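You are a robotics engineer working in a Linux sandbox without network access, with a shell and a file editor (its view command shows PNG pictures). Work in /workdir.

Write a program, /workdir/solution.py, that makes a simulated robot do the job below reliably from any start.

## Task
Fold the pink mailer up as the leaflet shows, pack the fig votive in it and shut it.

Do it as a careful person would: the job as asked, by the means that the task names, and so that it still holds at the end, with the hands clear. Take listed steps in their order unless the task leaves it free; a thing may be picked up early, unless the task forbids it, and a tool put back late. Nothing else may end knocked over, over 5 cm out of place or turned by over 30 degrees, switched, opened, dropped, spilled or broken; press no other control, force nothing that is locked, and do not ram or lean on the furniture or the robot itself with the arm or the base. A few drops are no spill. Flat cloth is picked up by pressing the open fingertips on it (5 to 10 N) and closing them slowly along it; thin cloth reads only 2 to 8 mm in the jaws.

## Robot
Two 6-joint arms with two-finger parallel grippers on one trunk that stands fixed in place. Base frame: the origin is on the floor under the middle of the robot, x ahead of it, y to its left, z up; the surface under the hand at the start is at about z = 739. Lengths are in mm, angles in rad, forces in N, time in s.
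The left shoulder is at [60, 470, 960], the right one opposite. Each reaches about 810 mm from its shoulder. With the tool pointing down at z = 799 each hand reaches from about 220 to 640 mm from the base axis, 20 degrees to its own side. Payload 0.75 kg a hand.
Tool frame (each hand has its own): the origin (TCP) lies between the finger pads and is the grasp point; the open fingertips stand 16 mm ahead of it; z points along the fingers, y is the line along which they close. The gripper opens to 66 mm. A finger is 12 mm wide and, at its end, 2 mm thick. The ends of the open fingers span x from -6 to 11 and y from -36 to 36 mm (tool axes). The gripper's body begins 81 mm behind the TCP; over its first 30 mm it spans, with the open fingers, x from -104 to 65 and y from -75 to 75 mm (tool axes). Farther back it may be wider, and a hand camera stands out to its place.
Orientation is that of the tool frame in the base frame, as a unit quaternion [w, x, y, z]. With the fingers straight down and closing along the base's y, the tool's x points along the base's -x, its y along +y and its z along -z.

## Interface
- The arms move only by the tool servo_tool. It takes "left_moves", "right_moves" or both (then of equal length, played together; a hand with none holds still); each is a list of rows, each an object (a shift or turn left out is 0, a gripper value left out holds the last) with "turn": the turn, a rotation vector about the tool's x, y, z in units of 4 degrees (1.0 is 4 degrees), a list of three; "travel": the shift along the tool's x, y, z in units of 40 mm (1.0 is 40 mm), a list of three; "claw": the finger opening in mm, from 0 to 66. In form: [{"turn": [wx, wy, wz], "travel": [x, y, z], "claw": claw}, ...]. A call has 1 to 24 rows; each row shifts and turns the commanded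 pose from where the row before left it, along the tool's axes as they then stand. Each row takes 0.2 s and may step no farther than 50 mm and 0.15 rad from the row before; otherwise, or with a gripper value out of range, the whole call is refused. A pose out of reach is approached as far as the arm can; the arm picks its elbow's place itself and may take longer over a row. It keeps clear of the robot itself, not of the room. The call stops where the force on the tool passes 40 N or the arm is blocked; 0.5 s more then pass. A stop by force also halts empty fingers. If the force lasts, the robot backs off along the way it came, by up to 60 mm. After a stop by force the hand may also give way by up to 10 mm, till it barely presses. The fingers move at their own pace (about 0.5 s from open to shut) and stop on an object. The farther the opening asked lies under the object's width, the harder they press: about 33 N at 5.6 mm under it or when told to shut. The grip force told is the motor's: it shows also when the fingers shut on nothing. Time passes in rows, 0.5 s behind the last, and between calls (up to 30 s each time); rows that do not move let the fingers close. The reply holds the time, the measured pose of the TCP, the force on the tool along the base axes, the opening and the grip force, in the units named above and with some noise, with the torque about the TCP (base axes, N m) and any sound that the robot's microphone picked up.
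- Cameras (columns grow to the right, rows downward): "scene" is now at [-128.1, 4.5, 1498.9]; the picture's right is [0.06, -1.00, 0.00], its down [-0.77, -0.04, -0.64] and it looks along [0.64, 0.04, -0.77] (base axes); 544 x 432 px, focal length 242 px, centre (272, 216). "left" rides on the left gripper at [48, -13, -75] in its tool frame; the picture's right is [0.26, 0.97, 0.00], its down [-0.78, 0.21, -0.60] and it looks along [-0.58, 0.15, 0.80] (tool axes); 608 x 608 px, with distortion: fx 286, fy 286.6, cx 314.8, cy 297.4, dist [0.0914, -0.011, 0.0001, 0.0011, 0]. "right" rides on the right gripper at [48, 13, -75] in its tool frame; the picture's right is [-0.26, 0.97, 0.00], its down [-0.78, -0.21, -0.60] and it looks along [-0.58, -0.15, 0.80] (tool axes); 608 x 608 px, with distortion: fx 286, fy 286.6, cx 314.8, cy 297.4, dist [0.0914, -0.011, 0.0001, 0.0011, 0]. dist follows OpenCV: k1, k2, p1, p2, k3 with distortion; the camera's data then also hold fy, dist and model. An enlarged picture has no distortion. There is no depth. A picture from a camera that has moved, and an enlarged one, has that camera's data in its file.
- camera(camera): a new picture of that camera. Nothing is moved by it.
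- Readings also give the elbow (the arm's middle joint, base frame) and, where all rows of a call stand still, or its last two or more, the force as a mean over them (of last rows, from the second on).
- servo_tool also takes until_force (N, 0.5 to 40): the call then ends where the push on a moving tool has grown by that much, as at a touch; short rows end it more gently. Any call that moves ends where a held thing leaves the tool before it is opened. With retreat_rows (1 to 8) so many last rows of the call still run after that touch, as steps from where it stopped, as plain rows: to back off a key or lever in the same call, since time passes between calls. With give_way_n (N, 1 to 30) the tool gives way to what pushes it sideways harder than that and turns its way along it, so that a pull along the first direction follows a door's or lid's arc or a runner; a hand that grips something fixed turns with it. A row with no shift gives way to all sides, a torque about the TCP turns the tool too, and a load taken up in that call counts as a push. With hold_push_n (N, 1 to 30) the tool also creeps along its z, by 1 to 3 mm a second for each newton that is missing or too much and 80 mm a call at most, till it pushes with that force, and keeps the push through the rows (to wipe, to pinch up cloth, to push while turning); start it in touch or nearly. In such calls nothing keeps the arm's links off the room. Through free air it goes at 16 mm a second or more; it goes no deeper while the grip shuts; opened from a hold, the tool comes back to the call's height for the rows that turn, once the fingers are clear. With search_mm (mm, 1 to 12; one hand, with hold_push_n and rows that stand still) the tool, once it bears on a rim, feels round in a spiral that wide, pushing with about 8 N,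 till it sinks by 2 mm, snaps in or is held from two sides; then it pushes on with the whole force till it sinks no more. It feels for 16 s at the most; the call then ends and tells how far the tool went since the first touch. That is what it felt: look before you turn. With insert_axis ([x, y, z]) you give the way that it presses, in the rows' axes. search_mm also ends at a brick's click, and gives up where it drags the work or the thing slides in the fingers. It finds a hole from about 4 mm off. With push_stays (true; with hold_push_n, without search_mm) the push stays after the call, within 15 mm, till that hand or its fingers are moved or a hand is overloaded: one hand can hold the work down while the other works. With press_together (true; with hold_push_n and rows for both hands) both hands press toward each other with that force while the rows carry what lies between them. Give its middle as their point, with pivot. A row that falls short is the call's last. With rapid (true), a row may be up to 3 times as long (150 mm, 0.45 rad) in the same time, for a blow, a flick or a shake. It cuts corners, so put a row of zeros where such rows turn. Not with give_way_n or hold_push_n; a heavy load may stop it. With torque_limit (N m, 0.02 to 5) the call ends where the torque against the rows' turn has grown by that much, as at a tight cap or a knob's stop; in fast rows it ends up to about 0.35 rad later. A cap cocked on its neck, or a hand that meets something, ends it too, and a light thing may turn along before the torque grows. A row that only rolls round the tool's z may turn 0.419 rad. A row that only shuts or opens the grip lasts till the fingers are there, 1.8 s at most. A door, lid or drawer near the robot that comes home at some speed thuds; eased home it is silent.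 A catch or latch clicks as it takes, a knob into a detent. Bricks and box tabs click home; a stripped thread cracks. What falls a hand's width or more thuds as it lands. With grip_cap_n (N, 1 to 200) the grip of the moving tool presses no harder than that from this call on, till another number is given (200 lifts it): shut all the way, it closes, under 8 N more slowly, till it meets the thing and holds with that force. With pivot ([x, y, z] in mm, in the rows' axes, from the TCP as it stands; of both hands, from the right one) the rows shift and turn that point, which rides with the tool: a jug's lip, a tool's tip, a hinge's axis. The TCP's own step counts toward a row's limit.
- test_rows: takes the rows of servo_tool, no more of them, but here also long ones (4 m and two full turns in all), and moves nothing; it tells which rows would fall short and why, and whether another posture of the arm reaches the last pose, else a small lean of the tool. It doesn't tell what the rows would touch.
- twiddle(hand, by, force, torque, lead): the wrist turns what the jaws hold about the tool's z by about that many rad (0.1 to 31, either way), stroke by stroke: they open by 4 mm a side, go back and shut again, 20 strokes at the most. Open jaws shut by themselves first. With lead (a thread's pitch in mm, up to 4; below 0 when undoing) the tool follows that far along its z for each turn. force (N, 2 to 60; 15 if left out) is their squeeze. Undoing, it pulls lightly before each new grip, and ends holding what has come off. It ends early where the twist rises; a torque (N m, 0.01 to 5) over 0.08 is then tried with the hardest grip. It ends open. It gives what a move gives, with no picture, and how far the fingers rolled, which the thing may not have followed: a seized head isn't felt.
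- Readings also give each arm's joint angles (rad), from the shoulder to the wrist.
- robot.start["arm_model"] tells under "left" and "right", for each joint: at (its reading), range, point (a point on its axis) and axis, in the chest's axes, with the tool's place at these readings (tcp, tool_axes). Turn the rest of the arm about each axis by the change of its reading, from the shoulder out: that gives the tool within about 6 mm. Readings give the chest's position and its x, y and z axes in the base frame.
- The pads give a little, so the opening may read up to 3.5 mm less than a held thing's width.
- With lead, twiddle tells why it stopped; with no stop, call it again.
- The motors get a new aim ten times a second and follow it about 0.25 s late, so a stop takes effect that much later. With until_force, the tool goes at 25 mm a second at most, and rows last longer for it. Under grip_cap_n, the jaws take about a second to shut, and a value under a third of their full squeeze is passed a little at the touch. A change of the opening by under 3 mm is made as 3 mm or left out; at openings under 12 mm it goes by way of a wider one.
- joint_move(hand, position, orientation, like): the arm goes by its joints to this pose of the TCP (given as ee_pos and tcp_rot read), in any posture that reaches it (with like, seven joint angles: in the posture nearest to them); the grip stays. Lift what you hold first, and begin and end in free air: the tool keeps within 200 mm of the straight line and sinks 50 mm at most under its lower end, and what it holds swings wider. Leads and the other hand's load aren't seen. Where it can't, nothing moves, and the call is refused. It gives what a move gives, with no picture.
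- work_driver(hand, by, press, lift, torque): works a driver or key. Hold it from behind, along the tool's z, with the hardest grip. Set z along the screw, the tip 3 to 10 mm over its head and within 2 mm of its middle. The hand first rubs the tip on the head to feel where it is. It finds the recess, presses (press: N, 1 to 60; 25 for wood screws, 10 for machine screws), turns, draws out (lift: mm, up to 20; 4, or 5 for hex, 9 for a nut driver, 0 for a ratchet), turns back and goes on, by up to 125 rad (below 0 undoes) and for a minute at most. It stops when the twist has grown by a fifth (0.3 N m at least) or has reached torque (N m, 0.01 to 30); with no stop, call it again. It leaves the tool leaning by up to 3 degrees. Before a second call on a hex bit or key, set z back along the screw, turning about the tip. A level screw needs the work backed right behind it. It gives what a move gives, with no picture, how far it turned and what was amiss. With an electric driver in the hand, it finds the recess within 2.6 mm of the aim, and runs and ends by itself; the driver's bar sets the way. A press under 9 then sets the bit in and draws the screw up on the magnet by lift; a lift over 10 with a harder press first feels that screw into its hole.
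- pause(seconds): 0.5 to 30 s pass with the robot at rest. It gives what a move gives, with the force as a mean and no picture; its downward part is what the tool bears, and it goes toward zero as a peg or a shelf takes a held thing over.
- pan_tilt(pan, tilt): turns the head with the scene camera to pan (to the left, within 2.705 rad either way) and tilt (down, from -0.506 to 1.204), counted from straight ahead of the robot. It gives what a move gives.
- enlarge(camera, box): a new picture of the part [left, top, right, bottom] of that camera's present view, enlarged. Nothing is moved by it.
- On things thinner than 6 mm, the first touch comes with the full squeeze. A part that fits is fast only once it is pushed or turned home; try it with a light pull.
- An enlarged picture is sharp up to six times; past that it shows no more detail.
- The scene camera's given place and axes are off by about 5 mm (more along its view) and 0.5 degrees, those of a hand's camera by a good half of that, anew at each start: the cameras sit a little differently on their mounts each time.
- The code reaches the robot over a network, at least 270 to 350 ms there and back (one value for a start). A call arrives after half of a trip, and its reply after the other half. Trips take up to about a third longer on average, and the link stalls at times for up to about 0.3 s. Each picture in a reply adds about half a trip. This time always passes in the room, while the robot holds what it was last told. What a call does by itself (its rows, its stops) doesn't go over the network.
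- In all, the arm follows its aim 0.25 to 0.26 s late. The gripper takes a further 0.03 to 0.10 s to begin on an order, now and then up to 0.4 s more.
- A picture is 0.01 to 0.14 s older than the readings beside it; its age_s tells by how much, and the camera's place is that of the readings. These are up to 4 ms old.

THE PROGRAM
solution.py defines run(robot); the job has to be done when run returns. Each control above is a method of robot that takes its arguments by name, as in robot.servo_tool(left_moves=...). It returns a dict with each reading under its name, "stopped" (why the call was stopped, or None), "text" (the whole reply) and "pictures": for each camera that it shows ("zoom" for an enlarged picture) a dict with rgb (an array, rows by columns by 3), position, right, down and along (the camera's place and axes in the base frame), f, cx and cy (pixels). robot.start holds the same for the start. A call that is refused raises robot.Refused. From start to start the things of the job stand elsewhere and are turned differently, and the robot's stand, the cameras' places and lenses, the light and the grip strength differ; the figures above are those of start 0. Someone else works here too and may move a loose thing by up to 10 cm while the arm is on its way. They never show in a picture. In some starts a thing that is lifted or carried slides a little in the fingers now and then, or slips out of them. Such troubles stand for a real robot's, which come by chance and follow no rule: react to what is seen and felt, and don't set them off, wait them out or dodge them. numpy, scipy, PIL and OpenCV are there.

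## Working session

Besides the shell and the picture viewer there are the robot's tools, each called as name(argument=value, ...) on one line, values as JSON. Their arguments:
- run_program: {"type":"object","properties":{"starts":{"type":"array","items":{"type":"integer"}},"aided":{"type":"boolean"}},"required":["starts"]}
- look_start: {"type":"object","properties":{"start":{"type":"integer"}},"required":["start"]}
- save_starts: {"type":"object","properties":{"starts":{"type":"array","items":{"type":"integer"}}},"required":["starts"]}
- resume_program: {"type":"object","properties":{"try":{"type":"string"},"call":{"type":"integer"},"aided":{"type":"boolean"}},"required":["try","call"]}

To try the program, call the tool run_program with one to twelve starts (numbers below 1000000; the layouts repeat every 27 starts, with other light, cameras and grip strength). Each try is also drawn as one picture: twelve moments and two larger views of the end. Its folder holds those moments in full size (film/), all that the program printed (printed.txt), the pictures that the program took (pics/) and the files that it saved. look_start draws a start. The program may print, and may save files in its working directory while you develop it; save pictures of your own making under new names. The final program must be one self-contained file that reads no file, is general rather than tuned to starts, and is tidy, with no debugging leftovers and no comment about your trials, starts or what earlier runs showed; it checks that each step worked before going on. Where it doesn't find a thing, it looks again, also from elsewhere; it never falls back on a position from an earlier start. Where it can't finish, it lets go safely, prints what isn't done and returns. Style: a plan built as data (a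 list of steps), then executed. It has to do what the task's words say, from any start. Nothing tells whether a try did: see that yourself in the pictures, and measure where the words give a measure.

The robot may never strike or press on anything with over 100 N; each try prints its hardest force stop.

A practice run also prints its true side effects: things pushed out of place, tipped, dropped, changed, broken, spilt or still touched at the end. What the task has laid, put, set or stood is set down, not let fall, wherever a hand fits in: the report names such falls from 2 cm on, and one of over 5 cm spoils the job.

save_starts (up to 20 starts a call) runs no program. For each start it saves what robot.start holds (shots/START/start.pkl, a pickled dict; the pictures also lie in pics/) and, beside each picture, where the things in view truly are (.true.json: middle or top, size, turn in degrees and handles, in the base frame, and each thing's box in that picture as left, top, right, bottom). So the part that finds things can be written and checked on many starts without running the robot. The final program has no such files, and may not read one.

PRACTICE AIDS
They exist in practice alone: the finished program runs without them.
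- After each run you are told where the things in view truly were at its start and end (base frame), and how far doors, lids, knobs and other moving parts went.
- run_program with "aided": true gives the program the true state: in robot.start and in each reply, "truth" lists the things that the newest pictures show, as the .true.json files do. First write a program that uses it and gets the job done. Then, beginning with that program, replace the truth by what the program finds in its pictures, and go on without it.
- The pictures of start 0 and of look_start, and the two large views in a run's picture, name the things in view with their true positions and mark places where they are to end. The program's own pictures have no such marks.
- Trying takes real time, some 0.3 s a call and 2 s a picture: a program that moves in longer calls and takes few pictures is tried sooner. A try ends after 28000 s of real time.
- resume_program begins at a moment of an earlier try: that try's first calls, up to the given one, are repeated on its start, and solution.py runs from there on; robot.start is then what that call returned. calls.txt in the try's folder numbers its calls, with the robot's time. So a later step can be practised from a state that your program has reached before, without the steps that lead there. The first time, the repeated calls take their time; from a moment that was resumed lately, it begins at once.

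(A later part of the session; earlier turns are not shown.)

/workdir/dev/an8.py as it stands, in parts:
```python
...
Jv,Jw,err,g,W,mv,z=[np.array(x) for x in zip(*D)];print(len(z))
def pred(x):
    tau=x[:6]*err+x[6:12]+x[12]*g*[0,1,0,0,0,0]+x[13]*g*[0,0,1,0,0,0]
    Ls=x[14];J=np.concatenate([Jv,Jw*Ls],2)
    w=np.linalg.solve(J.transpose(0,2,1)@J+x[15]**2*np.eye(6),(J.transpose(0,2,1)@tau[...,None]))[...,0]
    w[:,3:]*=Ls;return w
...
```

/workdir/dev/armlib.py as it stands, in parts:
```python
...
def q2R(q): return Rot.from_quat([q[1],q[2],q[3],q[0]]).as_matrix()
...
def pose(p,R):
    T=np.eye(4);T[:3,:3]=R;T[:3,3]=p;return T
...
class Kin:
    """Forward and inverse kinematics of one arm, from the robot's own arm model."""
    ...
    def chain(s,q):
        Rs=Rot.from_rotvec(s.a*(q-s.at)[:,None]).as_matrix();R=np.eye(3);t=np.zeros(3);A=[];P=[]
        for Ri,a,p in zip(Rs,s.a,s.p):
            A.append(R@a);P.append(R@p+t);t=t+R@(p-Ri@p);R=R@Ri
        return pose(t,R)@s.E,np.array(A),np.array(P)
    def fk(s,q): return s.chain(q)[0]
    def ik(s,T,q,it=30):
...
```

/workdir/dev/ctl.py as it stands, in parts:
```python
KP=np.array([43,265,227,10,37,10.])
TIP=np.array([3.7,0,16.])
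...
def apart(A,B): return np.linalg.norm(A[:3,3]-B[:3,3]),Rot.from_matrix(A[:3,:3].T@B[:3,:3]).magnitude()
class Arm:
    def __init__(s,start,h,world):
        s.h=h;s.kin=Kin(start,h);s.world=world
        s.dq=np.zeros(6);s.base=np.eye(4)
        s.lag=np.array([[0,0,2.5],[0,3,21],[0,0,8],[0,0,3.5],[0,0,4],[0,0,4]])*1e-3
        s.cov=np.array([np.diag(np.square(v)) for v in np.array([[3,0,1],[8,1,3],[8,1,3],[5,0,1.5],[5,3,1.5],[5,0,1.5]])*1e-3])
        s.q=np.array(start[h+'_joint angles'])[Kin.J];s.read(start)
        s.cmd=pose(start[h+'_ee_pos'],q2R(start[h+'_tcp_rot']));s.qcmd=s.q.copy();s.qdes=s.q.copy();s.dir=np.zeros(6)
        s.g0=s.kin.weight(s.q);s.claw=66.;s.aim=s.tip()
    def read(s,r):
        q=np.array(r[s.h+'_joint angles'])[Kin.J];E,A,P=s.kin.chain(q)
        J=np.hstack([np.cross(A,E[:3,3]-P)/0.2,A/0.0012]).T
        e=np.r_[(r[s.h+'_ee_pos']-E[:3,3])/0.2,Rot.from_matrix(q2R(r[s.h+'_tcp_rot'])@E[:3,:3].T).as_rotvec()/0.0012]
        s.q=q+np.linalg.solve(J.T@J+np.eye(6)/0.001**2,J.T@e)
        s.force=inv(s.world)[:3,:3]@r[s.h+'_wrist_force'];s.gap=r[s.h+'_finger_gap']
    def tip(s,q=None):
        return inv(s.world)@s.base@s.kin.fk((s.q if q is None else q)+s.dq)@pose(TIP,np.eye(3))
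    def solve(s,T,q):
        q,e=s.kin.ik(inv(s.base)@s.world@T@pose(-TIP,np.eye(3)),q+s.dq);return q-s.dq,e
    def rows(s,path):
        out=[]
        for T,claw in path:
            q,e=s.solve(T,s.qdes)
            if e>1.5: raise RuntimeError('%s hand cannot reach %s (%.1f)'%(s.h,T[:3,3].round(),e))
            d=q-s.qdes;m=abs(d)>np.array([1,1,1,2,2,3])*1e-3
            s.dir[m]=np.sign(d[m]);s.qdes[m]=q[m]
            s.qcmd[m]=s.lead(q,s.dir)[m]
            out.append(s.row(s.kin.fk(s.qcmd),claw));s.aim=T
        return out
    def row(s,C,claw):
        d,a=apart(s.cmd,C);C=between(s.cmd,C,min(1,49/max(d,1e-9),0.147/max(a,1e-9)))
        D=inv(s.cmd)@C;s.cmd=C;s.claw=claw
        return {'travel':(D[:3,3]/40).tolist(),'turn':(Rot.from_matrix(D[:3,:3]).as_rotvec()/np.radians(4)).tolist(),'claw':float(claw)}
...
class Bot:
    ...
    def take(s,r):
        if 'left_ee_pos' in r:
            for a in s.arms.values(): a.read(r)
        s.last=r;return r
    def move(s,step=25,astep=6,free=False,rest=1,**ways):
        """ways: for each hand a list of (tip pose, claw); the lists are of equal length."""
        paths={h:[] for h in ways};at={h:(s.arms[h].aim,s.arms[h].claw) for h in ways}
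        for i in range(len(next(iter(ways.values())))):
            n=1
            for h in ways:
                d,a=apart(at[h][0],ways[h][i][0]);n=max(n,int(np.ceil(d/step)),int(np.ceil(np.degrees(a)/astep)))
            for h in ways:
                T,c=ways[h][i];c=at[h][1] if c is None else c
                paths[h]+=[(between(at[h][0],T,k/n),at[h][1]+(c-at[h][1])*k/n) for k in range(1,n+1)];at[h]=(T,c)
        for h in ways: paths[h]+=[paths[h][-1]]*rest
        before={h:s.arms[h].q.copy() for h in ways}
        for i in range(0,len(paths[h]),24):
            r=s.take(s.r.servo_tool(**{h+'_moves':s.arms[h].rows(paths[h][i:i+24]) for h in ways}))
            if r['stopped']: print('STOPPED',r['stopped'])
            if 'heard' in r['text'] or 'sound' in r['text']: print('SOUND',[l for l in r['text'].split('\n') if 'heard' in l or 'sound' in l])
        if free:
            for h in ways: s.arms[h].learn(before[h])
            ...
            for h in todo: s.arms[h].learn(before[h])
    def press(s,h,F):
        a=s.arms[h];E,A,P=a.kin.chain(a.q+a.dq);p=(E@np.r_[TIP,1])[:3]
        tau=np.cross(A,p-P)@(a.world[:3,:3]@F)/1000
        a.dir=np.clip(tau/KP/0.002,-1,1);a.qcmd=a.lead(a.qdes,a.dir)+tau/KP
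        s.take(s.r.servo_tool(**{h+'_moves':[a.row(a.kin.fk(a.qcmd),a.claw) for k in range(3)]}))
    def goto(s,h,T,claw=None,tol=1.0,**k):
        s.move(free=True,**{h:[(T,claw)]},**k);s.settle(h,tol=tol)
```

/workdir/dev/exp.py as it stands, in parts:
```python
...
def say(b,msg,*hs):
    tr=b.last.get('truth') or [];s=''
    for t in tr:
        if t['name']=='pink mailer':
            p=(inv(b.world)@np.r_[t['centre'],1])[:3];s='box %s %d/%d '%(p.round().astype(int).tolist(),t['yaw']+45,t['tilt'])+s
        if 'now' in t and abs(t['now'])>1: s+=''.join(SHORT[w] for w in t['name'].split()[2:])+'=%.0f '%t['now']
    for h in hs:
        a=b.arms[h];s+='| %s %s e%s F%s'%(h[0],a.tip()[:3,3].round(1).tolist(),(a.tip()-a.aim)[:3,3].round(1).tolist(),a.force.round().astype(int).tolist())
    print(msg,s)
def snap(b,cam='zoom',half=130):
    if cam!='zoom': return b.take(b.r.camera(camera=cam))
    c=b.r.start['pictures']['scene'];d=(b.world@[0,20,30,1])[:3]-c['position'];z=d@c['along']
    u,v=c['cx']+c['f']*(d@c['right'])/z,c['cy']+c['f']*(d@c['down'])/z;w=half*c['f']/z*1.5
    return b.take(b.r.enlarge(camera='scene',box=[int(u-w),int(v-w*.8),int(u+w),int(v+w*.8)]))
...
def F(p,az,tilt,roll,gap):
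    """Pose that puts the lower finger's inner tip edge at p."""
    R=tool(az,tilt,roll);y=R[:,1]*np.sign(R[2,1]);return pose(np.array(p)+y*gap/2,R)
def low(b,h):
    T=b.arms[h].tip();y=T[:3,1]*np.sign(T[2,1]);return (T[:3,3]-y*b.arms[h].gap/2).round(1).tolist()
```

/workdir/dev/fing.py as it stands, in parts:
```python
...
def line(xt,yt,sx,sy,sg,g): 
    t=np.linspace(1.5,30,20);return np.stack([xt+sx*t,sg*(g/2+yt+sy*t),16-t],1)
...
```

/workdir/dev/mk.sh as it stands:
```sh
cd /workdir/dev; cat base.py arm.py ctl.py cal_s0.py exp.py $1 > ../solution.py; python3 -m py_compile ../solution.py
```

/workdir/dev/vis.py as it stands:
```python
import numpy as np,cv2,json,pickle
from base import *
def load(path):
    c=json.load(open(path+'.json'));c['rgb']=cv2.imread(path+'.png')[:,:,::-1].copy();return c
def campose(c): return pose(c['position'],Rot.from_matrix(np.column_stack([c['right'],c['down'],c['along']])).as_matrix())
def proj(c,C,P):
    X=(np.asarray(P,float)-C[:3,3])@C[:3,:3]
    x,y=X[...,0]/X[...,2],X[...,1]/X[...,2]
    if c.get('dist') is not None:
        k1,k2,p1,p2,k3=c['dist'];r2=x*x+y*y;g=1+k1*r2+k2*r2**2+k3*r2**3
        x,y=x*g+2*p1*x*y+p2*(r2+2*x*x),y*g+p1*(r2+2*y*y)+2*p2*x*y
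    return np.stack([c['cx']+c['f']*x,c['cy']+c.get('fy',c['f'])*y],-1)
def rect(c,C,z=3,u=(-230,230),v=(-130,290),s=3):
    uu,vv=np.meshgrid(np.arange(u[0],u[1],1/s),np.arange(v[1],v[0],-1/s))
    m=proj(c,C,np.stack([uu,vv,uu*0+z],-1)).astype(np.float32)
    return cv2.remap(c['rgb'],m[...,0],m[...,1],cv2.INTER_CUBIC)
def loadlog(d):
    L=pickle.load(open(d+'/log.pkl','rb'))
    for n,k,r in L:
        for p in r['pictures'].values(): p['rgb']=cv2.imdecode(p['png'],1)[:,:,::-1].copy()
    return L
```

```bash
cd /workdir/dev; python3 - <<'E'
s=open('ctl.py').read()
s=s.replace("KP=np.array([43,265,227,10,37,10.])","KP=np.array([46,85,210,11,37,10.]);RUB=np.array([0.11,1.5,1.06])")
s=s.replace("s.claw=66.;s.aim=s.tip()","s.claw=66.;s.aim=s.tip();s.push=np.zeros(3);s.off=np.zeros(6)")
s=s.replace("for T,claw in path:","for T,claw,F in path:")
s=s.replace("""            out.append(s.row(s.kin.fk(s.qcmd),claw));s.aim=T
""","""            s.off=s.jac(q)@F/KP;s.push=F
            out.append(s.row(s.kin.fk(s.qcmd+s.off),claw));s.aim=T
""")
s=s.replace("    def row(s,C,claw):","""    def jac(s,q):
        E,A,P=s.kin.chain(q+s.dq);return np.cross(A,(E@np.r_[TIP,1])[:3]-P)@s.world[:3,:3]/1000
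    def felt(s):
        return s.force+np.linalg.solve(s.jac(s.q)[:3],RUB*s.dir[:3])
    def row(s,C,claw):""")
s=s.replace("at={h:(s.arms[h].aim,s.arms[h].claw) for h in ways}","at={h:(s.arms[h].aim,s.arms[h].claw,s.arms[h].push) for h in ways}")
s=s.replace("T,c=ways[h][i];c=at[h][1] if c is None else c","T,c,F=(*ways[h][i],[0,0,0])[:3];c=at[h][1] if c is None else c;F=np.array(F,float)")
s=s.replace("at[h][1]+(c-at[h][1])*k/n) for k in range(1,n+1)];at[h]=(T,c)","at[h][1]+(c-at[h][1])*k/n,at[h][2]+(F-at[h][2])*k/n) for k in range(1,n+1)];at[h]=(T,c,F)")
s=s.replace("d,a=apart(at[h][0],ways[h][i][0]);n=max(n,","d,a=apart(at[h][0],ways[h][i][0]);f=np.linalg.norm((*ways[h][i],[0,0,0])[2]-at[h][2]);n=max(n,int(np.ceil(f/4)),")
i=s.index("    def press(");j=s.index("    def goto(")
s=s[:i]+"    def press(s,h,F): s.move(**{h:[(s.arms[h].aim,None,F)]})\n"+s[j:]
open('ctl.py','w').write(s)
s=open('exp.py').read()
s=s.replace("a.force.round().astype(int).tolist())","a.felt().round().astype(int).tolist())").replace("'=%.0f '%t['now']","'=%.0f '%t['now']")
open('exp.py','w').write(s)
E
cat > e7.py <<'E'
def go(b):
    g=45;R=lambda v,z,u=35:F([u,v,z],90,20,90,g)
    b.move(left=[(P([-60,30,120],-10,20,0),0)],right=[(R(-140,120),g)],free=True)
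    b.goto('right',R(-90,40));b.goto('right',R(-130,60));b.goto('left',P([-90,20,60],-10,20,0));b.goto('left',P([-45,20,80],-10,20,0))
    b.goto('left',P([-45,10,15],-10,20,0))
    b.move(left=[(P([-45,10,4.5],-10,20,0),0)],step=3);b.press('left',[0,0,-14]);say(b,'press','left')
    b.goto('right',R(-120,10));b.move(right=[(R(-120,2),g,[0,0,-1])],step=2);say(b,'R %s'%low(b,'right'),'right')
    b.move(right=[(R(-114.5,2),g,[0,0,-1])],step=1);say(b,'in %s'%low(b,'right'),'right')
    def arc(a,N,T,r=58):
        c,s=np.cos(np.radians(a)),np.sin(np.radians(a));return (R(-56.5-r*c,2.5+r*s),g,[0,N*c+T*s,-N*s+T*c])
    b.move(right=[arc(0,7,-1)]);say(b,'load %s'%low(b,'right'),'right')
    for a in [5,10,15,20,30,40,50]:
        b.move(right=[arc(a,7,1.5)],step=3);say(b,'arc %d %s'%(a,low(b,'right')),'right')
    snap(b,'right')
    b.move(right=[arc(50,0,0,70)],step=3);say(b,'free','right')
    b.take(b.r.pause(seconds=10));say(b,' wait')
E
sh mk.sh e7.py; python3 dry.py
```

```text
dry ok 33 calls 25 s
```

run_program(starts=[0], aided=true)

```text
start 0: the program ran to its end; ended at 59 s after 33 calls; force stops 1, the hardest at 47 N; side effects: vt mailer is still touched; picture: runs/014_start0/film.png
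truly, at the start (base frame, mm): pink mailer middle [392.0, 53.0, 742.0], turned -45.0 degrees; fig votive middle [608.0, -151.0, 768.0], turned 139.0 degrees; pink mailer inside top [395.0, 56.0, 744.0], turned -45.0 degrees; pink mailer left back ear middle [375.0, 191.0, 743.0], turned to -0.0 degrees (shut 90.0, open 0.0); pink mailer left lid wing middle [444.0, 244.0, 743.0], turned to 0.0 degrees (shut 90.0, open 0.0); pink mailer left outer wall middle [309.0, 137.0, 742.0], turned to -0.0 degrees (shut 90.0, open 0.0); pink mailer left wall top middle [286.0, 160.0, 742.0], turned to -0.0 degrees (shut 90.0, open 0.0); pink mailer back wall middle [453.0, 114.0, 743.0], turned to 0.2 degrees (shut 90.0, open 0.0); pink mailer left inner wall middle [263.0, 183.0, 742.0], turned to -0.0 degrees (shut 90.0, open 0.0); grey silicone mat middle [482.0, 125.0, 741.0], turned -135.0 degrees; pink mailer lid middle [513.0, 174.0, 743.0], turned to 0.1 degrees (shut 90.0, open 0.0); pink mailer right front ear middle [410.0, -84.0, 742.0], turned to 0.0 degrees (shut 90.0, open 0.0); pink mailer front wall middle [332.0, -7.0, 742.0], turned to 0.0 degrees (shut 90.0, open 0.0); pink mailer left front ear middle [255.0, 71.0, 742.0], turned to 0.0 degrees (shut 90.0, open 0.0); pink mailer tuck flap middle [570.0, 231.0, 744.0], turned to -0.0 degrees (shut 90.0, open 0.0); pink mailer right outer wall middle [476.0, -30.0, 742.0], turned to -0.0 degrees (shut 90.0, open 0.0)
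truly, at the end (base frame, mm): pink mailer middle [393.0, 54.0, 742.0], turned -45.0 degrees; fig votive middle [608.0, -151.0, 768.0], turned 139.0 degrees; pink mailer inside top [396.0, 56.0, 744.0], turned -45.0 degrees; pink mailer front wall middle [333.0, -7.0, 742.0], turned to 0.2 degrees (shut 90.0, open 0.0); pink mailer left outer wall middle [309.0, 136.0, 742.0], turned to 0.1 degrees (shut 90.0, open 0.0); pink mailer back wall middle [453.0, 115.0, 743.0], turned to 0.4 degrees (shut 90.0, open 0.0); pink mailer right front ear middle [412.0, -84.0, 742.0], turned to 0.0 degrees (shut 90.0, open 0.0); pink mailer left back ear middle [374.0, 191.0, 743.0], turned to 0.1 degrees (shut 90.0, open 0.0); pink mailer left wall top middle [285.0, 159.0, 742.0], turned to -0.0 degrees (shut 90.0, open 0.0); pink mailer left front ear middle [255.0, 70.0, 742.0], turned to 0.0 degrees (shut 90.0, open 0.0); grey silicone mat middle [482.0, 125.0, 741.0], turned -135.0 degrees; pink mailer left inner wall middle [262.0, 182.0, 742.0], turned to -0.0 degrees (shut 90.0, open 0.0); pink mailer right outer wall middle [477.0, -29.0, 742.0], turned to 0.1 degrees (shut 90.0, open 0.0); pink mailer lid middle [512.0, 175.0, 743.0], turned to 0.0 degrees (shut 90.0, open 0.0); pink mailer right wall top middle [500.0, -52.0, 742.0], turned to -0.0 degrees (shut 90.0, open 0.0); pink mailer left lid wing middle [443.0, 245.0, 743.0], turned to 0.0 degrees (shut 90.0, open 0.0)
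truly, parts that move: pink mailer left back ear turns from 90 (shut) to 0 (open) degrees: -0 at the start, -0 to 0.1 on the way, 0.1 at the end; pink mailer left lid wing turns from 90 (shut) to 0 (open) degrees: 0 at the start, 0 to 0 on the way, 0 at the end; pink mailer left outer wall turns from 90 (shut) to 0 (open) degrees: -0 at the start, -0 to 0.1 on the way, 0.1 at the end; pink mailer left wall top turns from 90 (shut) to 0 (open) degrees: -0 at the start, -0 to -0 on the way, -0 at the end; pink mailer back wall turns from 90 (shut) to 0 (open) degrees: 0.2 at the start, 0.2 to 0.4 on the way, 0.4 at the end; pink mailer left inner wall turns from 90 (shut) to 0 (open) degrees: -0 at the start, -0 to -0 on the way, -0 at the end; pink mailer lid turns from 90 (shut) to 0 (open) degrees: 0.1 at the start, 0 to 0.1 on the way, 0 at the end; pink mailer right front ear turns from 90 (shut) to 0 (open) degrees: 0 at the start, 0 to 0 on the way, 0 at the end
press box [0, 0, 1] 0/0 | l [-42.4, 9.7, 4.3] e[2.6, -0.3, -0.2] F[3, 0, 27]
R [33.5, -119.6, 2.6] box [0, 0, 1] 0/0 | r [33.5, -98.4, 10.3] e[-1.5, 0.5, 0.6] F[0, 3, 2]
in [33.9, -119.4, 2.4] box [0, 0, 1] 0/0 | r [33.8, -97.9, 9.9] e[-1.2, -4.5, 0.2] F[0, -10, 7]
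STOPPED stopped in row 3 (left hand): the force on the tool passed its limit at 47 N (the readings are from after the stop); the commanded pose is now the measured one
load [35.9, -115.2, 3.3] box [0, 1, 1] 0/0 | r [36.1, -94.0, 10.9] e[1.1, -0.6, 0.7] F[0, 1, 2]
arc 5 [36.4, -117.9, 2.9] box [0, 1, 1] 0/0 | r [36.4, -96.6, 10.3] e[1.4, -3.5, -5.0] F[0, 3, -1]
arc 10 [36.2, -119.6, 3.1] box [0, 1, 1] 0/0 | r [36.2, -98.2, 10.3] e[1.2, -5.8, -9.9] F[0, 3, -3]
arc 15 [36.9, -121.6, 4.3] box [0, 1, 1] 0/0 | r [36.8, -100.1, 11.3] e[1.8, -8.7, -14.0] F[1, -1, -2]
arc 20 [36.1, -121.8, 7.0] box [0, 1, 1] 0/0 | r [36.1, -100.3, 13.8] e[1.1, -10.4, -16.2] F[1, 0, -3]
arc 30 [37.0, -119.9, 11.2] box [0, 1, 1] 0/0 | r [36.9, -98.4, 17.8] e[1.9, -12.8, -21.4] F[-1, -2, -2]
arc 40 [37.2, -117.5, 16.6] box [0, 1, 1] 0/0 | r [37.0, -95.9, 23.0] e[2.0, -16.1, -24.5] F[1, -2, -1]
arc 50 [37.2, -115.6, 14.3] box [0, 1, 1] 0/0 | r [37.1, -93.8, 20.2] e[2.1, -21.2, -34.5] F[1, -3, -3]
free box [0, 1, 1] 0/0 | r [28.8, -102.9, 36.7] e[-6.2, -22.5, -27.2] F[-1, 3, 1]
 wait box [0, 1, 1] 0/0
```

```bash
cd /workdir/dev; cat > an7.py <<'E'
from vis import *
from armlib import *
import sys
L=pickle.load(open('../runs/'+sys.argv[1]+'_start0/log.pkl','rb'));h=sys.argv[2];K=Kin(L[0][2],h);st=L[0][2];lo,hi=map(int,sys.argv[3:5])
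C=pose(st[h+'_ee_pos'],q2R(st[h+'_tcp_rot']));qc=np.array(st[h+'_joint angles'])[Kin.J];qp=qc.copy()
np.set_printoptions(suppress=True,linewidth=200)
for i,(n,k,r) in enumerate(L[1:],1):
    if n!='servo_tool': continue
    for row in k.get(h+'_moves',[]):
        C=C@pose(np.array(row.get('travel',[0,0,0]))*40,Rot.from_rotvec(np.array(row.get('turn',[0,0,0]))*np.radians(4)).as_matrix());qc,e=K.ik(C,qc)
    q=np.array(r[h+'_joint angles'])[Kin.J];q,e=K.ik(pose(r[h+'_ee_pos'],q2R(r[h+'_tcp_rot'])),q);E,A,P=K.chain(q)
    tau=np.cross(A,E[:3,3]-P)@np.array(r[h+'_wrist_force'])/1000
    if lo<=i<=hi: print(i,r['t'],len(k.get(h+'_moves',[])),'mv',((q-qp)*1e3).round().astype(int),'err',((q-qc)*1e3).round().astype(int),'F',r[h+'_wrist_force'],r[h+'_torque'],'tau',tau[:3].round(1),'cmd-E',(C-E)[:3,3].round())
    qp=q
E
python3 an7.py 014 left 9 22; echo; python3 an7.py 013 left 7 16;echo; python3 an7.py 014 right 15 21
```

```text
9 13.8 2 mv [ -4   0   3  26   2 -16] err [  4 -12  -5  -1  -3   5] F [-0.7, -0.5, 2.3] [-0.08, -0.06, 0.04] tau [ 0.4 -1.  -0.6] cmd-E [-1.  4. -7.]
10 15.2 3 mv [  -8   63 -205  -22  136    2] err [  5 -13   9  -3  -6   3] F [-5.1, 4.9, 1.1] [-0.14, -0.11, 0.02] tau [0.4 0.3 2.3] cmd-E [ 2.  1. -4.]
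11 16.9 4 mv [  18  151   12    2 -158   14] err [ -5  -9  -9   2   9 -11] F [0.1, 0.5, 3.1] [0.18, 0.13, -0.03] tau [-0.2 -1.5 -0.7] cmd-E [-4.  2. -6.]
12 18.1 2 mv [ 7 -2  3 -8 -4 21] err [ -3  29 -10   0  11  -7] F [3.6, -4.7, -4.4] [0.04, 0.02, -0.03] tau [ 0.   1.1 -1.2] cmd-E [ 1. -3. 12.]
13 19.3 2 mv [ -5  -2   1   8  -1 -13] err [ 1 27 -9 -1  9 -1] F [4.0, -5.6, -5.0] [0.02, 0.0, -0.03] tau [ 0.2  1.2 -1.4] cmd-E [ 2. -2. 11.]
14 20.5 2 mv [  0  -1  -1   2  -7 -13] err [ -6 -14   8   6   2 -13] F [-3.2, 6.1, 1.0] [-0.07, 0.02, 0.03] tau [-0.6  0.7  2.5] cmd-E [-1. -2. -4.]
15 22.3 5 mv [  1  25  -4  -7 -23   9] err [ -5 -14   4  -1   1  -5] F [-1.7, 2.7, 3.5] [0.18, 0.17, -0.03] tau [-0.2 -1.1  0.3] cmd-E [-2. -1. -6.]
16 24.1 5 mv [ 2  9 -4  2  4  1] err [ -3 -85 -17   2 -22  -3] F [-1.4, 2.6, 32.7] [0.01, -0.04, 0.0] tau [ -0.3 -15.5  -7.8] cmd-E [-20.  23. -46.]
17 25.7 0 mv [0 0 0 0 0 0] err [ -3 -85 -18   3 -22  -4] F [-2.6, 3.2, 35.0] [-0.06, -0.08, -0.02] tau [  0.  -16.4  -7.9] cmd-E [-20.  23. -46.]
18 26.9 0 mv [ 0  0  0 -2  0  5] err [ -3 -84 -18   1 -22   1] F [-3.0, 4.6, 36.6] [0.01, -0.07, -0.04] tau [ -0.3 -16.9  -7.8] cmd-E [-20.  23. -46.]
19 28.2 0 mv [0 0 0 0 0 0] err [ -3 -84 -18   1 -22   1] F [-2.5, 4.0, 36.4] [0.01, -0.03, -0.03] tau [ -0.3 -17.   -8. ] cmd-E [-20.  23. -46.]
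20 29.4 0 mv [ 0  1 -3 -4  4  4] err [ -2 -83 -21  -3 -17   5] F [-1.8, 3.8, 36.1] [-0.01, -0.06, -0.03] tau [ -0.5 -17.   -8.2] cmd-E [-20.  23. -46.]
21 31.2 0 mv [0 0 0 0 0 0] err [ -3 -84 -20  -3 -17   5] F [-1.7, 3.2, 36.1] [0.06, -0.02, -0.05] tau [ -0.3 -17.1  -8.4] cmd-E [-20.  23. -46.]
22 33.4 0 mv [0 0 0 0 0 0] err [ -3 -83 -21  -3 -17   4] F [-1.0, 2.3, 35.3] [0.04, 0.05, 0.07] tau [ -0.3 -16.9  -8.7] cmd-E [-20.  23. -46.]

7 12.1 4 mv [   0  149   20   11 -163   -5] err [  3 -11  -6  -7   4   7] F [0.6, -1.9, 2.9] [0.18, 0.1, -0.01] tau [ 0.4 -1.8 -1.6] cmd-E [-2.  4. -7.]
8 13.9 5 mv [  0  23   0   5 -18 -10] err [  2 -13  -7  -2  11   0] F [-2.1, 0.6, 6.6] [0.19, 0.19, -0.01] tau [ 0.6 -2.9 -1. ] cmd-E [-1.  3. -8.]
9 15.4 3 mv [ 0  0  1  2  6 -5] err [  1 -35 -20   7 -18  -7] F [2.9, -3.7, 13.0] [-0.26, -0.16, 0.04] tau [ 0.1 -7.2 -5.4] cmd-E [-12.  15. -23.]
10 17.0 0 mv [ 0  0 -1  3  3 -5] err [  0 -35 -21  10 -15 -12] F [3.9, -3.9, 11.3] [-0.27, -0.21, 0.02] tau [-0.3 -6.6 -5.3] cmd-E [-12.  15. -23.]
11 19.0 0 mv [ 0  0 -1  1  2  0] err [  0 -35 -22  12 -12 -11] F [4.6, -4.3, 11.9] [-0.3, -0.17, 0.03] tau [-0.4 -7.  -5.8] cmd-E [-12.  15. -23.]
12 20.8 0 mv [0 0 0 0 0 0] err [  0 -35 -22  12 -12 -11] F [3.2, -4.3, 12.4] [-0.23, -0.19, 0.04] tau [ 0.1 -7.1 -5.5] cmd-E [-12.  15. -23.]
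13 22.4 0 mv [0 0 0 0 0 0] err [  0 -35 -22  12 -13 -11] F [3.7, -4.2, 12.6] [-0.19, -0.18, 0.01] tau [-0.1 -7.2 -5.7] cmd-E [-12.  15. -23.]
14 23.8 0 mv [ 0  1 -2 -4  4  4] err [  0 -35 -24   8  -9  -7] F [4.4, -3.8, 11.8] [-0.19, -0.11, 0.02] tau [-0.5 -6.9 -5.5] cmd-E [-12.  15. -23.]
16 25.7 0 mv [0 0 0 0 0 0] err [  0 -35 -24   8  -9  -7] F [3.2, -2.9, 14.0] [-0.23, -0.16, 0.01] tau [-0.3 -7.6 -5.5] cmd-E [-12.  15. -23.]

15 22.3 0 mv [ 0  0  1 -1 -1  1] err [  1 -10  -3  -6   3   8] F [-0.3, -1.4, 1.3] [0.0, 0.05, 0.01] tau [-0.3 -0.5  0.1] cmd-E [-1. -2. -6.]
16 24.1 0 mv [ 0  1 -2  0  3  2] err [ 2 -8 -5 -6  7 10] F [0.0, -1.2, 2.1] [-0.01, 0.02, -0.03] tau [-0.3 -0.9 -0.2] cmd-E [-1. -2. -5.]
17 25.7 4 mv [ -3 128 -48 -24 -97  27] err [  5 -10   0  -4   5   1] F [-2.1, -2.3, 2.2] [-0.15, 0.08, -0.11] tau [ 0.3 -0.6  0.6] cmd-E [ 1. -2. -5.]
18 26.9 2 mv [-5  1  3 -1  1  4] err [  5  31 -14  -9   6  14] F [4.9, 7.1, -3.8] [-0.11, 0.09, -0.08] tau [-0.1  0.3 -2.3] cmd-E [ 2.  0. 12.]
19 28.2 2 mv [  2   0   6   2  -2 -14] err [ -2  32 -12 -12   4  11] F [5.2, 8.0, -4.4] [-0.17, 0.02, -0.02] tau [ 0.   0.4 -2.5] cmd-E [-1.  2. 13.]
20 29.4 2 mv [ 1 -1 -6 15  6 -8] err [ 0 31 -1 -1  9  3] F [-1.2, -1.9, -4.6] [0.17, -0.1, 0.02] tau [-0.   2.8  2.2] cmd-E [ 3.  6. 16.]
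21 31.2 5 mv [  1  19  -1 -22 -18  24] err [  1 -16  -3  -4   6   3] F [-1.8, -3.4, 7.2] [-0.27, 0.21, -0.08] tau [-0.2 -2.9 -0.5] cmd-E [-2. -3. -9.]
```

```bash
cd /workdir/dev; python3 - <<'E'
s=open('an8.py').read();s=s[:s.index('def pred')]
s+='''
def taus(k):
    tw=k*err[:,3:]
    M=np.linalg.solve(Jw[:,3:],(tw-np.einsum('njk,nk->nj',Jv[:,3:],W[:,:3]))[...,None])[...,0]
    return np.einsum('njk,nk->nj',Jv,W[:,:3])+np.einsum('njk,nk->nj',Jw,M)
def f(x):
    t=taus(x[:3]);return np.r_[t[:,0]-x[3]*err[:,0]-x[4],t[:,2]-x[5]*err[:,2]-x[6]-x[7]*g[:,2]]
r=least_squares(f,[10,37,10,43,0,227,0,0],loss='soft_l1',f_scale=.2);print(r.x.round(2),np.median(abs(r.fun.reshape(2,-1)),1))
t=taus(np.array([10,37,10]))
im=np.full((500,1500,3),255,np.uint8)
for j,(ex,ty) in enumerate([(.02,2),(.09,18),(.03,9)]):
    cv2.line(im,(j*500+250,0),(j*500+250,500),(0,0,0));cv2.line(im,(j*500,250),(j*500+480,250),(0,0,0));cv2.putText(im,'+-%g rad, +-%g Nm'%(ex,ty),(j*500+5,20),0,.6,(0,0,0))
    for e,y,m in zip(err[:,j],t[:,j],mv[:,j]): cv2.circle(im,(int(j*500+250+e/ex*240),int(250-y/ty*240)),2,(255,0,0) if m>.005 else (0,0,255) if m<-.005 else (0,160,0),-1)
cv2.imwrite('../pics/a.png',im)
'''
open('an9.py','w').write(s)
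E
python3 an9.py
```

```text
354
[-10.04 -37.9    1.8   43.02   0.03 116.23  -0.03  -0.17] [0.17030418 0.43226754]
```

View /workdir/pics/a.png

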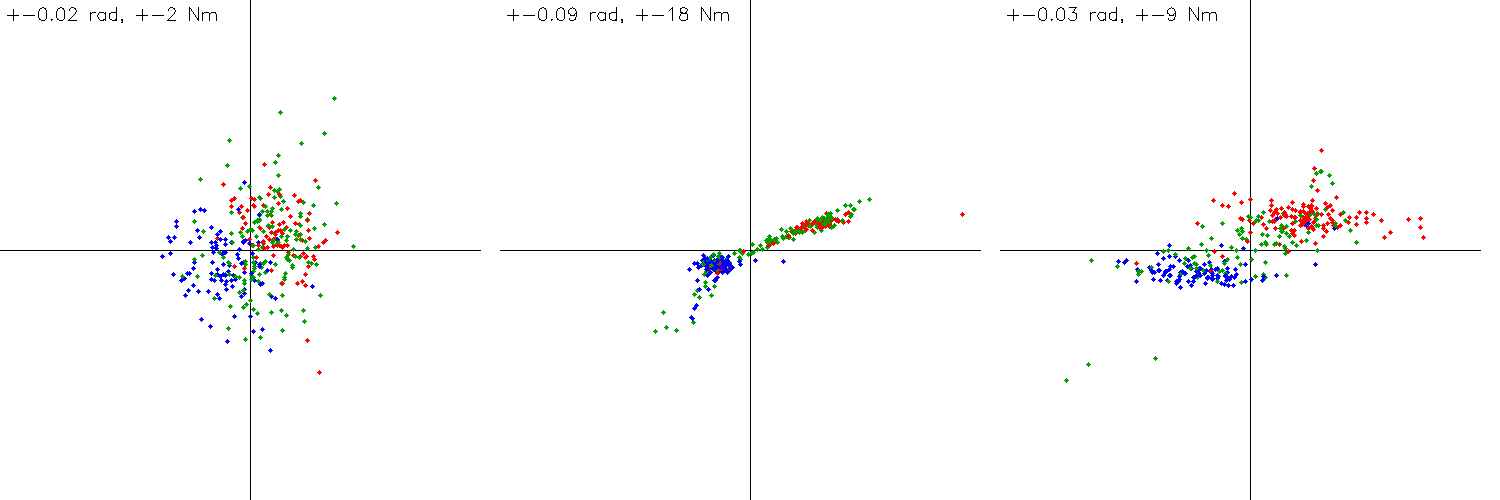

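```bash
cd /workdir/dev; python3 - <<'E'
s=open('ctl.py').read()
s=s.replace("KP=np.array([46,85,210,11,37,10.])","KP=np.array([43,250,227,10,37,10.])")
s=s.replace("            if r['stopped']: print('STOPPED',r['stopped'])\n","            if r['stopped']: raise RuntimeError(r['stopped'])\n")
open('ctl.py','w').write(s)
s=open('exp.py').read()
s=s.replace("        go(b)\n","        go(b)\n    except RuntimeError as e: print('ERR',e)\n")
open('exp.py','w').write(s)
E
sh mk.sh e7.py; python3 dry.py
```

```text
dry ok 33 calls 25 s
```

run_program(starts=[0], aided=true)

```text
start 0: the program ran to its end; ended at 58 s after 32 calls; force stops 0; side effects: vt mailer is still touched; picture: runs/015_start0/film.png
truly, at the start (base frame, mm): pink mailer middle [392.0, 53.0, 742.0], turned -45.0 degrees; fig votive middle [608.0, -151.0, 768.0], turned 139.0 degrees; pink mailer inside top [395.0, 56.0, 744.0], turned -45.0 degrees; pink mailer left back ear middle [375.0, 191.0, 743.0], turned to -0.0 degrees (shut 90.0, open 0.0); pink mailer left lid wing middle [444.0, 244.0, 743.0], turned to 0.0 degrees (shut 90.0, open 0.0); pink mailer left outer wall middle [309.0, 137.0, 742.0], turned to -0.0 degrees (shut 90.0, open 0.0); pink mailer left wall top middle [286.0, 160.0, 742.0], turned to -0.0 degrees (shut 90.0, open 0.0); pink mailer back wall middle [453.0, 114.0, 743.0], turned to 0.2 degrees (shut 90.0, open 0.0); pink mailer left inner wall middle [263.0, 183.0, 742.0], turned to -0.0 degrees (shut 90.0, open 0.0); grey silicone mat middle [482.0, 125.0, 741.0], turned -135.0 degrees; pink mailer lid middle [513.0, 174.0, 743.0], turned to 0.1 degrees (shut 90.0, open 0.0); pink mailer right front ear middle [410.0, -84.0, 742.0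], turned to 0.0 degrees (shut 90.0, open 0.0); pink mailer front wall middle [332.0, -7.0, 742.0], turned to 0.0 degrees (shut 90.0, open 0.0); pink mailer left front ear middle [255.0, 71.0, 742.0], turned to 0.0 degrees (shut 90.0, open 0.0); pink mailer tuck flap middle [570.0, 231.0, 744.0], turned to -0.0 degrees (shut 90.0, open 0.0); pink mailer right outer wall middle [476.0, -30.0, 742.0], turned to -0.0 degrees (shut 90.0, open 0.0)
truly, at the end (base frame, mm): pink mailer middle [392.0, 54.0, 742.0], turned -45.0 degrees; fig votive middle [608.0, -151.0, 768.0], turned 139.0 degrees; pink mailer inside top [395.0, 56.0, 744.0], turned -45.0 degrees; pink mailer left outer wall middle [309.0, 137.0, 742.0], turned to 0.1 degrees (shut 90.0, open 0.0); pink mailer front wall middle [332.0, -7.0, 742.0], turned to 0.1 degrees (shut 90.0, open 0.0); pink mailer back wall middle [453.0, 114.0, 743.0], turned to 0.4 degrees (shut 90.0, open 0.0); pink mailer left back ear middle [374.0, 191.0, 743.0], turned to 0.0 degrees (shut 90.0, open 0.0); pink mailer right front ear middle [410.0, -84.0, 742.0], turned to 0.0 degrees (shut 90.0, open 0.0); pink mailer left wall top middle [285.0, 160.0, 742.0], turned to -0.0 degrees (shut 90.0, open 0.0); pink mailer left front ear middle [255.0, 71.0, 742.0], turned to 0.0 degrees (shut 90.0, open 0.0); grey silicone mat middle [481.0, 125.0, 741.0], turned -135.0 degrees; pink mailer left inner wall middle [263.0, 183.0, 742.0], turned to -0.0 degrees (shut 90.0, open 0.0); pink mailer right outer wall middle [476.0, -30.0, 742.0], turned to 0.1 degrees (shut 90.0, open 0.0); pink mailer right wall top middle [499.0, -53.0, 742.0], turned to -0.0 degrees (shut 90.0, open 0.0); pink mailer lid middle [513.0, 174.0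, 743.0], turned to 0.0 degrees (shut 90.0, open 0.0); pink mailer left lid wing middle [443.0, 244.0, 743.0], turned to 0.0 degrees (shut 90.0, open 0.0)
truly, parts that move: pink mailer left back ear turns from 90 (shut) to 0 (open) degrees: -0 at the start, -0 to -0 on the way, 0 at the end; pink mailer left lid wing turns from 90 (shut) to 0 (open) degrees: 0 at the start, 0 to 0 on the way, 0 at the end; pink mailer left outer wall turns from 90 (shut) to 0 (open) degrees: -0 at the start, -0 to 0.1 on the way, 0.1 at the end; pink mailer left wall top turns from 90 (shut) to 0 (open) degrees: -0 at the start, -0 to -0 on the way, -0 at the end; pink mailer back wall turns from 90 (shut) to 0 (open) degrees: 0.2 at the start, 0.2 to 0.4 on the way, 0.4 at the end; pink mailer left inner wall turns from 90 (shut) to 0 (open) degrees: -0 at the start, -0 to -0 on the way, -0 at the end; pink mailer lid turns from 90 (shut) to 0 (open) degrees: 0.1 at the start, 0 to 0.1 on the way, 0 at the end; pink mailer right front ear turns from 90 (shut) to 0 (open) degrees: 0 at the start, 0 to 0 on the way, 0 at the end
press box [0, 0, 1] 0/0 | l [-46.2, 9.2, 4.5] e[-1.2, -0.8, -0.0] F[8, 0, 13]
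R [34.0, -121.2, 2.2] box [0, 0, 1] 0/0 | r [33.9, -99.9, 9.8] e[-1.1, -1.0, 0.1] F[2, -8, 2]
in [34.1, -120.9, 2.2] box [0, 0, 1] 0/0 | r [34.0, -99.1, 9.7] e[-1.0, -5.7, 0.0] F[2, -16, 6]
load [41.3, -101.6, 9.3] box [0, 0, 1] 0/0 | r [41.2, -80.8, 18.0] e[6.2, 12.5, 7.8] F[-1, 2, -1]
arc 5 [41.1, -98.1, 16.0] box [0, 0, 1] 0/0 | r [41.1, -77.3, 24.9] e[6.1, 15.8, 9.7] F[-1, 0, -2]
arc 10 [41.3, -97.7, 21.0] box [0, 0, 1] 0/0 | r [41.3, -77.0, 29.9] e[6.3, 15.5, 9.6] F[0, 1, -3]
arc 15 [41.2, -97.4, 25.4] box [0, 0, 1] 0/0 | r [41.1, -76.6, 34.3] e[6.1, 14.7, 9.1] F[-1, 0, -2]
arc 20 [42.7, -97.0, 28.9] box [0, 0, 1] 0/0 | r [42.8, -76.2, 37.6] e[7.8, 13.6, 7.6] F[1, 0, -3]
arc 30 [42.3, -96.3, 36.3] box [0, 0, 1] 0/0 | r [42.3, -75.4, 44.8] e[7.3, 10.2, 5.6] F[1, -1, -2]
arc 40 [43.0, -92.7, 42.3] box [0, 0, 1] 0/0 | r [42.9, -71.8, 50.7] e[7.9, 8.0, 3.3] F[1, -2, -2]
arc 50 [42.0, -88.5, 46.0] box [0, 0, 1] 0/0 | r [42.1, -67.4, 54.2] e[7.1, 5.2, -0.5] F[1, -2, -4]
free box [0, 0, 1] 0/0 | r [34.6, -80.1, 63.5] e[-0.4, 0.2, -0.3] F[-1, 3, 1]
 wait box [0, 0, 1] 0/0
```

```bash
cd /workdir/dev; python3 - <<'E'
s=open('e7.py').read()
s=s.replace("b.goto('right',R(-120,10));b.move(right=[(R(-120,2),g,[0,0,-1])],step=2)","b.goto('right',R(-117,10));b.move(right=[(R(-117,2),g)],step=2)")
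s=s.replace("b.move(right=[(R(-114.5,2),g,[0,0,-1])],step=1)","b.move(right=[(R(-110,2.5),g)],step=1)")
s=s.replace("arc(0,7,-1)","arc(0,7,-2)")
open('e7.py','w').write(s)
E
sh mk.sh e7.py; python3 dry.py
```

```text
dry ok 36 calls 26 s
```

run_program(starts=[0], aided=true)

```text
start 0: the program ran to its end; ended at 57 s after 31 calls; force stops 0; side effects: vt mailer is still touched; picture: runs/016_start0/film.png
truly, at the start (base frame, mm): pink mailer middle [392.0, 53.0, 742.0], turned -45.0 degrees; fig votive middle [608.0, -151.0, 768.0], turned 139.0 degrees; pink mailer inside top [395.0, 56.0, 744.0], turned -45.0 degrees; pink mailer left back ear middle [375.0, 191.0, 743.0], turned to -0.0 degrees (shut 90.0, open 0.0); pink mailer left lid wing middle [444.0, 244.0, 743.0], turned to 0.0 degrees (shut 90.0, open 0.0); pink mailer left outer wall middle [309.0, 137.0, 742.0], turned to -0.0 degrees (shut 90.0, open 0.0); pink mailer left wall top middle [286.0, 160.0, 742.0], turned to -0.0 degrees (shut 90.0, open 0.0); pink mailer back wall middle [453.0, 114.0, 743.0], turned to 0.2 degrees (shut 90.0, open 0.0); pink mailer left inner wall middle [263.0, 183.0, 742.0], turned to -0.0 degrees (shut 90.0, open 0.0); grey silicone mat middle [482.0, 125.0, 741.0], turned -135.0 degrees; pink mailer lid middle [513.0, 174.0, 743.0], turned to 0.1 degrees (shut 90.0, open 0.0); pink mailer right front ear middle [410.0, -84.0, 742.0], turned to 0.0 degrees (shut 90.0, open 0.0); pink mailer front wall middle [332.0, -7.0, 742.0], turned to 0.0 degrees (shut 90.0, open 0.0); pink mailer left front ear middle [255.0, 71.0, 742.0], turned to 0.0 degrees (shut 90.0, open 0.0); pink mailer tuck flap middle [570.0, 231.0, 744.0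], turned to -0.0 degrees (shut 90.0, open 0.0); pink mailer right outer wall middle [476.0, -30.0, 742.0], turned to -0.0 degrees (shut 90.0, open 0.0)
truly, at the end (base frame, mm): pink mailer middle [394.0, 58.0, 742.0], turned -42.0 degrees; fig votive middle [608.0, -151.0, 768.0], turned 139.0 degrees; pink mailer inside top [397.0, 61.0, 744.0], turned -42.0 degrees; pink mailer left outer wall middle [307.0, 138.0, 742.0], turned to 0.2 degrees (shut 90.0, open 0.0); pink mailer front wall middle [336.0, -5.0, 742.0], turned to 0.1 degrees (shut 90.0, open 0.0); pink mailer back wall middle [452.0, 122.0, 743.0], turned to 0.4 degrees (shut 90.0, open 0.0); pink mailer left back ear middle [370.0, 195.0, 743.0], turned to 0.0 degrees (shut 90.0, open 0.0); pink mailer left wall top middle [283.0, 160.0, 742.0], turned to -0.0 degrees (shut 90.0, open 0.0); pink mailer right front ear middle [418.0, -78.0, 742.0], turned to 0.0 degrees (shut 90.0, open 0.0); pink mailer left front ear middle [256.0, 70.0, 742.0], turned to 0.2 degrees (shut 90.0, open 0.0); grey silicone mat middle [481.0, 125.0, 741.0], turned -135.0 degrees; pink mailer left inner wall middle [259.0, 182.0, 742.0], turned to -0.0 degrees (shut 90.0, open 0.0); pink mailer right outer wall middle [481.0, -21.0, 742.0], turned to 0.1 degrees (shut 90.0, open 0.0); pink mailer right wall top middle [505.0, -44.0, 742.0], turned to -0.0 degrees (shut 90.0, open 0.0); pink mailer lid middle [509.0, 184.0, 743.0], turned to -0.0 degrees (shut 90.0, open 0.0); pink mailer left lid wing middle [437.0, 251.0, 743.0], turned to 0.0 degrees (shut 90.0, open 0.0)
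truly, parts that move: pink mailer left back ear turns from 90 (shut) to 0 (open) degrees: -0 at the start, -0 to -0 on the way, 0 at the end; pink mailer left lid wing turns from 90 (shut) to 0 (open) degrees: 0 at the start, 0 to 0 on the way, 0 at the end; pink mailer left outer wall turns from 90 (shut) to 0 (open) degrees: -0 at the start, -0 to 0.2 on the way, 0.2 at the end; pink mailer left wall top turns from 90 (shut) to 0 (open) degrees: -0 at the start, -0 to -0 on the way, -0 at the end; pink mailer back wall turns from 90 (shut) to 0 (open) degrees: 0.2 at the start, 0.2 to 0.4 on the way, 0.4 at the end; pink mailer left inner wall turns from 90 (shut) to 0 (open) degrees: -0 at the start, -0 to -0 on the way, -0 at the end; pink mailer lid turns from 90 (shut) to 0 (open) degrees: 0.1 at the start, 0 to 0.1 on the way, -0 at the end; pink mailer right front ear turns from 90 (shut) to 0 (open) degrees: 0 at the start, 0 to 0 on the way, 0 at the end
press box [-1, 1, 1] 0/0 | l [-46.4, 9.6, 4.5] e[-1.4, -0.4, -0.0] F[8, -1, 11]
R [36.9, -115.5, 2.7] box [-1, 1, 1] 0/0 | r [36.9, -94.3, 10.4] e[1.9, 1.5, 0.8] F[1, -2, -2]
in [36.6, -113.5, 2.6] box [-1, 1, 1] 0/0 | r [36.5, -91.8, 10.3] e[1.5, -2.9, 0.1] F[2, -12, 3]
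load [38.2, -109.6, 2.7] box [-2, 4, 1] 2/0 | r [38.0, -88.1, 11.0] e[3.0, 5.3, 0.8] F[-2, -5, 1]
arc 5 [38.3, -109.1, 6.2] box [-2, 4, 1] 2/0 f=4 | r [38.1, -87.6, 14.5] e[3.1, 5.6, -0.7] F[-1, -7, -2]
arc 10 [39.7, -107.0, 10.9] box [-2, 5, 1] 2/0 f=8 | r [39.4, -85.5, 19.3] e[4.4, 7.0, -0.9] F[0, -3, -4]
arc 15 [38.7, -97.7, 25.4] box [-2, 5, 1] 3/0 | r [38.5, -77.0, 34.3] e[3.5, 14.4, 9.1] F[-1, 1, -2]
arc 20 [41.4, -96.6, 29.6] box [-2, 5, 1] 3/0 | r [41.3, -75.8, 38.4] e[6.3, 14.0, 8.4] F[0, -1, -3]
arc 30 [42.7, -94.0, 36.9] box [-2, 5, 1] 3/0 | r [42.8, -73.2, 45.5] e[7.8, 12.4, 6.3] F[1, -1, -2]
arc 40 [43.1, -91.9, 43.1] box [-2, 5, 1] 3/0 | r [43.1, -71.0, 51.5] e[8.1, 8.8, 4.0] F[2, -1, -2]
arc 50 [41.8, -88.1, 46.4] box [-2, 5, 1] 3/0 | r [41.9, -67.1, 54.4] e[6.9, 5.6, -0.2] F[0, -3, -4]
free box [-2, 5, 1] 3/0 | r [34.8, -80.9, 63.6] e[-0.2, -0.6, -0.3] F[-1, 3, 1]
 wait box [-2, 5, 1] 3/0
```

```bash
cd /workdir/dev; cat > e8.py <<'E'
def go(b):
    g=45;Lf=lambda u,z,v=0:F([u,v,z],0,20,-90,g)
    H=lambda z,u=30,v=-10:P([u,v,z],105,22,0)
    b.move(left=[(Lf(-200,120),g)],right=[(H(120),0)],free=True)
    b.goto('right',H(60,30,-40));b.goto('right',H(80));b.goto('left',Lf(-180,50));b.goto('left',Lf(-230,70))
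    b.goto('right',H(15))
    b.move(right=[(H(4.5),0)],step=3);b.press('right',[0,0,-14]);say(b,'press','right')
    b.goto('left',Lf(-215,10));b.move(left=[(Lf(-215,2),g)],step=2);say(b,'L %s'%low(b,'left'),'left')
    b.move(left=[(Lf(-208,2.5),g)],step=1);say(b,'in %s'%low(b,'left'),'left');snap(b,'left')
    def arc(a,N,T,r=123.5):
        c,s=np.cos(np.radians(a)),np.sin(np.radians(a));return (Lf(-88.3-r*c,2.5+r*s),g,[N*c+T*s,0,-N*s+T*c])
    b.move(left=[arc(0,4,-1)]);say(b,'load %s'%low(b,'left'),'left')
    for a in [3,6,10,15,20,25,30,40,50]:
        b.move(left=[arc(a,4,.5,123.5-a/8)],step=3);say(b,'arc %d %s'%(a,low(b,'left')),'left')
    snap(b,'left')
    b.move(left=[arc(50,0,0,135)],step=3);say(b,'free','left')
    b.take(b.r.pause(seconds=10));say(b,' wait')
E
sh mk.sh e8.py; python3 dry.py
```

```text
  ! left near singular [ 1.03  0.31  2.42 -0.75  0.09  2.58]
  ! left near singular [ 1.03  0.31  2.42 -0.75  0.09  2.58]
  ! left near singular [ 1.03  0.28  2.43 -0.75  0.09  2.58]
  ! left near singular [ 1.03  0.28  2.43 -0.75  0.09  2.58]
  ! left near singular [ 1.03  0.32  2.43 -0.79  0.09  2.62]
  ! left near singular [ 1.03  0.33  2.43 -0.83  0.08  2.66]
  ! left near singular [ 1.03  0.34  2.43 -0.88  0.08  2.71]
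  ! left near singular [ 1.03  0.34  2.43 -0.93  0.07  2.76]
  ! left near singular [ 1.03  0.34  2.43 -0.93  0.07  2.76]
  ! left near singular [ 1.03  0.35  2.42 -0.91  0.07  2.74]
  ! left near singular [ 1.03  0.35  2.42 -0.9   0.07  2.73]
  ! left near singular [ 1.03  0.35  2.42 -0.89  0.08  2.71]
  ! left near singular [ 1.03  0.35  2.41 -0.87  0.08  2.7 ]
  ! left near singular [ 1.03  0.35  2.41 -0.86  0.08  2.68]
  ! left near singular [ 1.02  0.35  2.41 -0.84  0.08  2.67]
  ! left near singular [ 1.02  0.35  2.4  -0.83  0.09  2.65]
  ! left near singular [ 1.02  0.35  2.4  -0.82  0.09  2.64]
  ! left near singular [ 1.02  0.35  2.4  -0.82  0.09  2.64]
  ! left near singular [ 1.02  0.31  2.4  -0.85  0.08  2.67]
  ! left near singular [ 1.02  0.31  2.41 -0.88  0.07  2.7 ]
  ! left near singular [ 1.02  0.31  2.41 -0.88  0.07  2.7 ]
  ! left near singular [ 1.02  0.3   2.41 -0.82  0.08  2.64]
  ! left near singular [ 1.02  0.29  2.41 -0.78  0.08  2.59]
  ! left near singular [ 1.02  0.28  2.4  -0.73  0.09  2.55]
  ! left near singular [ 1.02  0.28  2.4  -0.73  0.09  2.55]
  ! left near singular [ 1.02  0.28  2.4  -0.69  0.09  2.51]
  ! left near singular [ 1.02  0.27  2.4  -0.65  0.1   2.47]
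  ! left near singular [ 1.02  0.26  2.4  -0.62  0.11  2.44]
  ! left near singular [ 1.02  0.26  2.4  -0.62  0.11  2.44]
  ! left near singular [ 1.02  0.25  2.4  -0.58  0.11  2.39]
  ! left near singular [ 1.02  0.24  2.4  -0.54  0.12  2.36]
  ! left near singular [ 1.02  0.23  2.39 -0.51  0.13  2.32]
  ! left near singular [ 1.02  0.23  2.39 -0.51  0.13  2.32]
  ! left near singular [ 1.02  0.23  2.39 -0.48  0.14  2.29]
dry ok 38 calls 31 s
```

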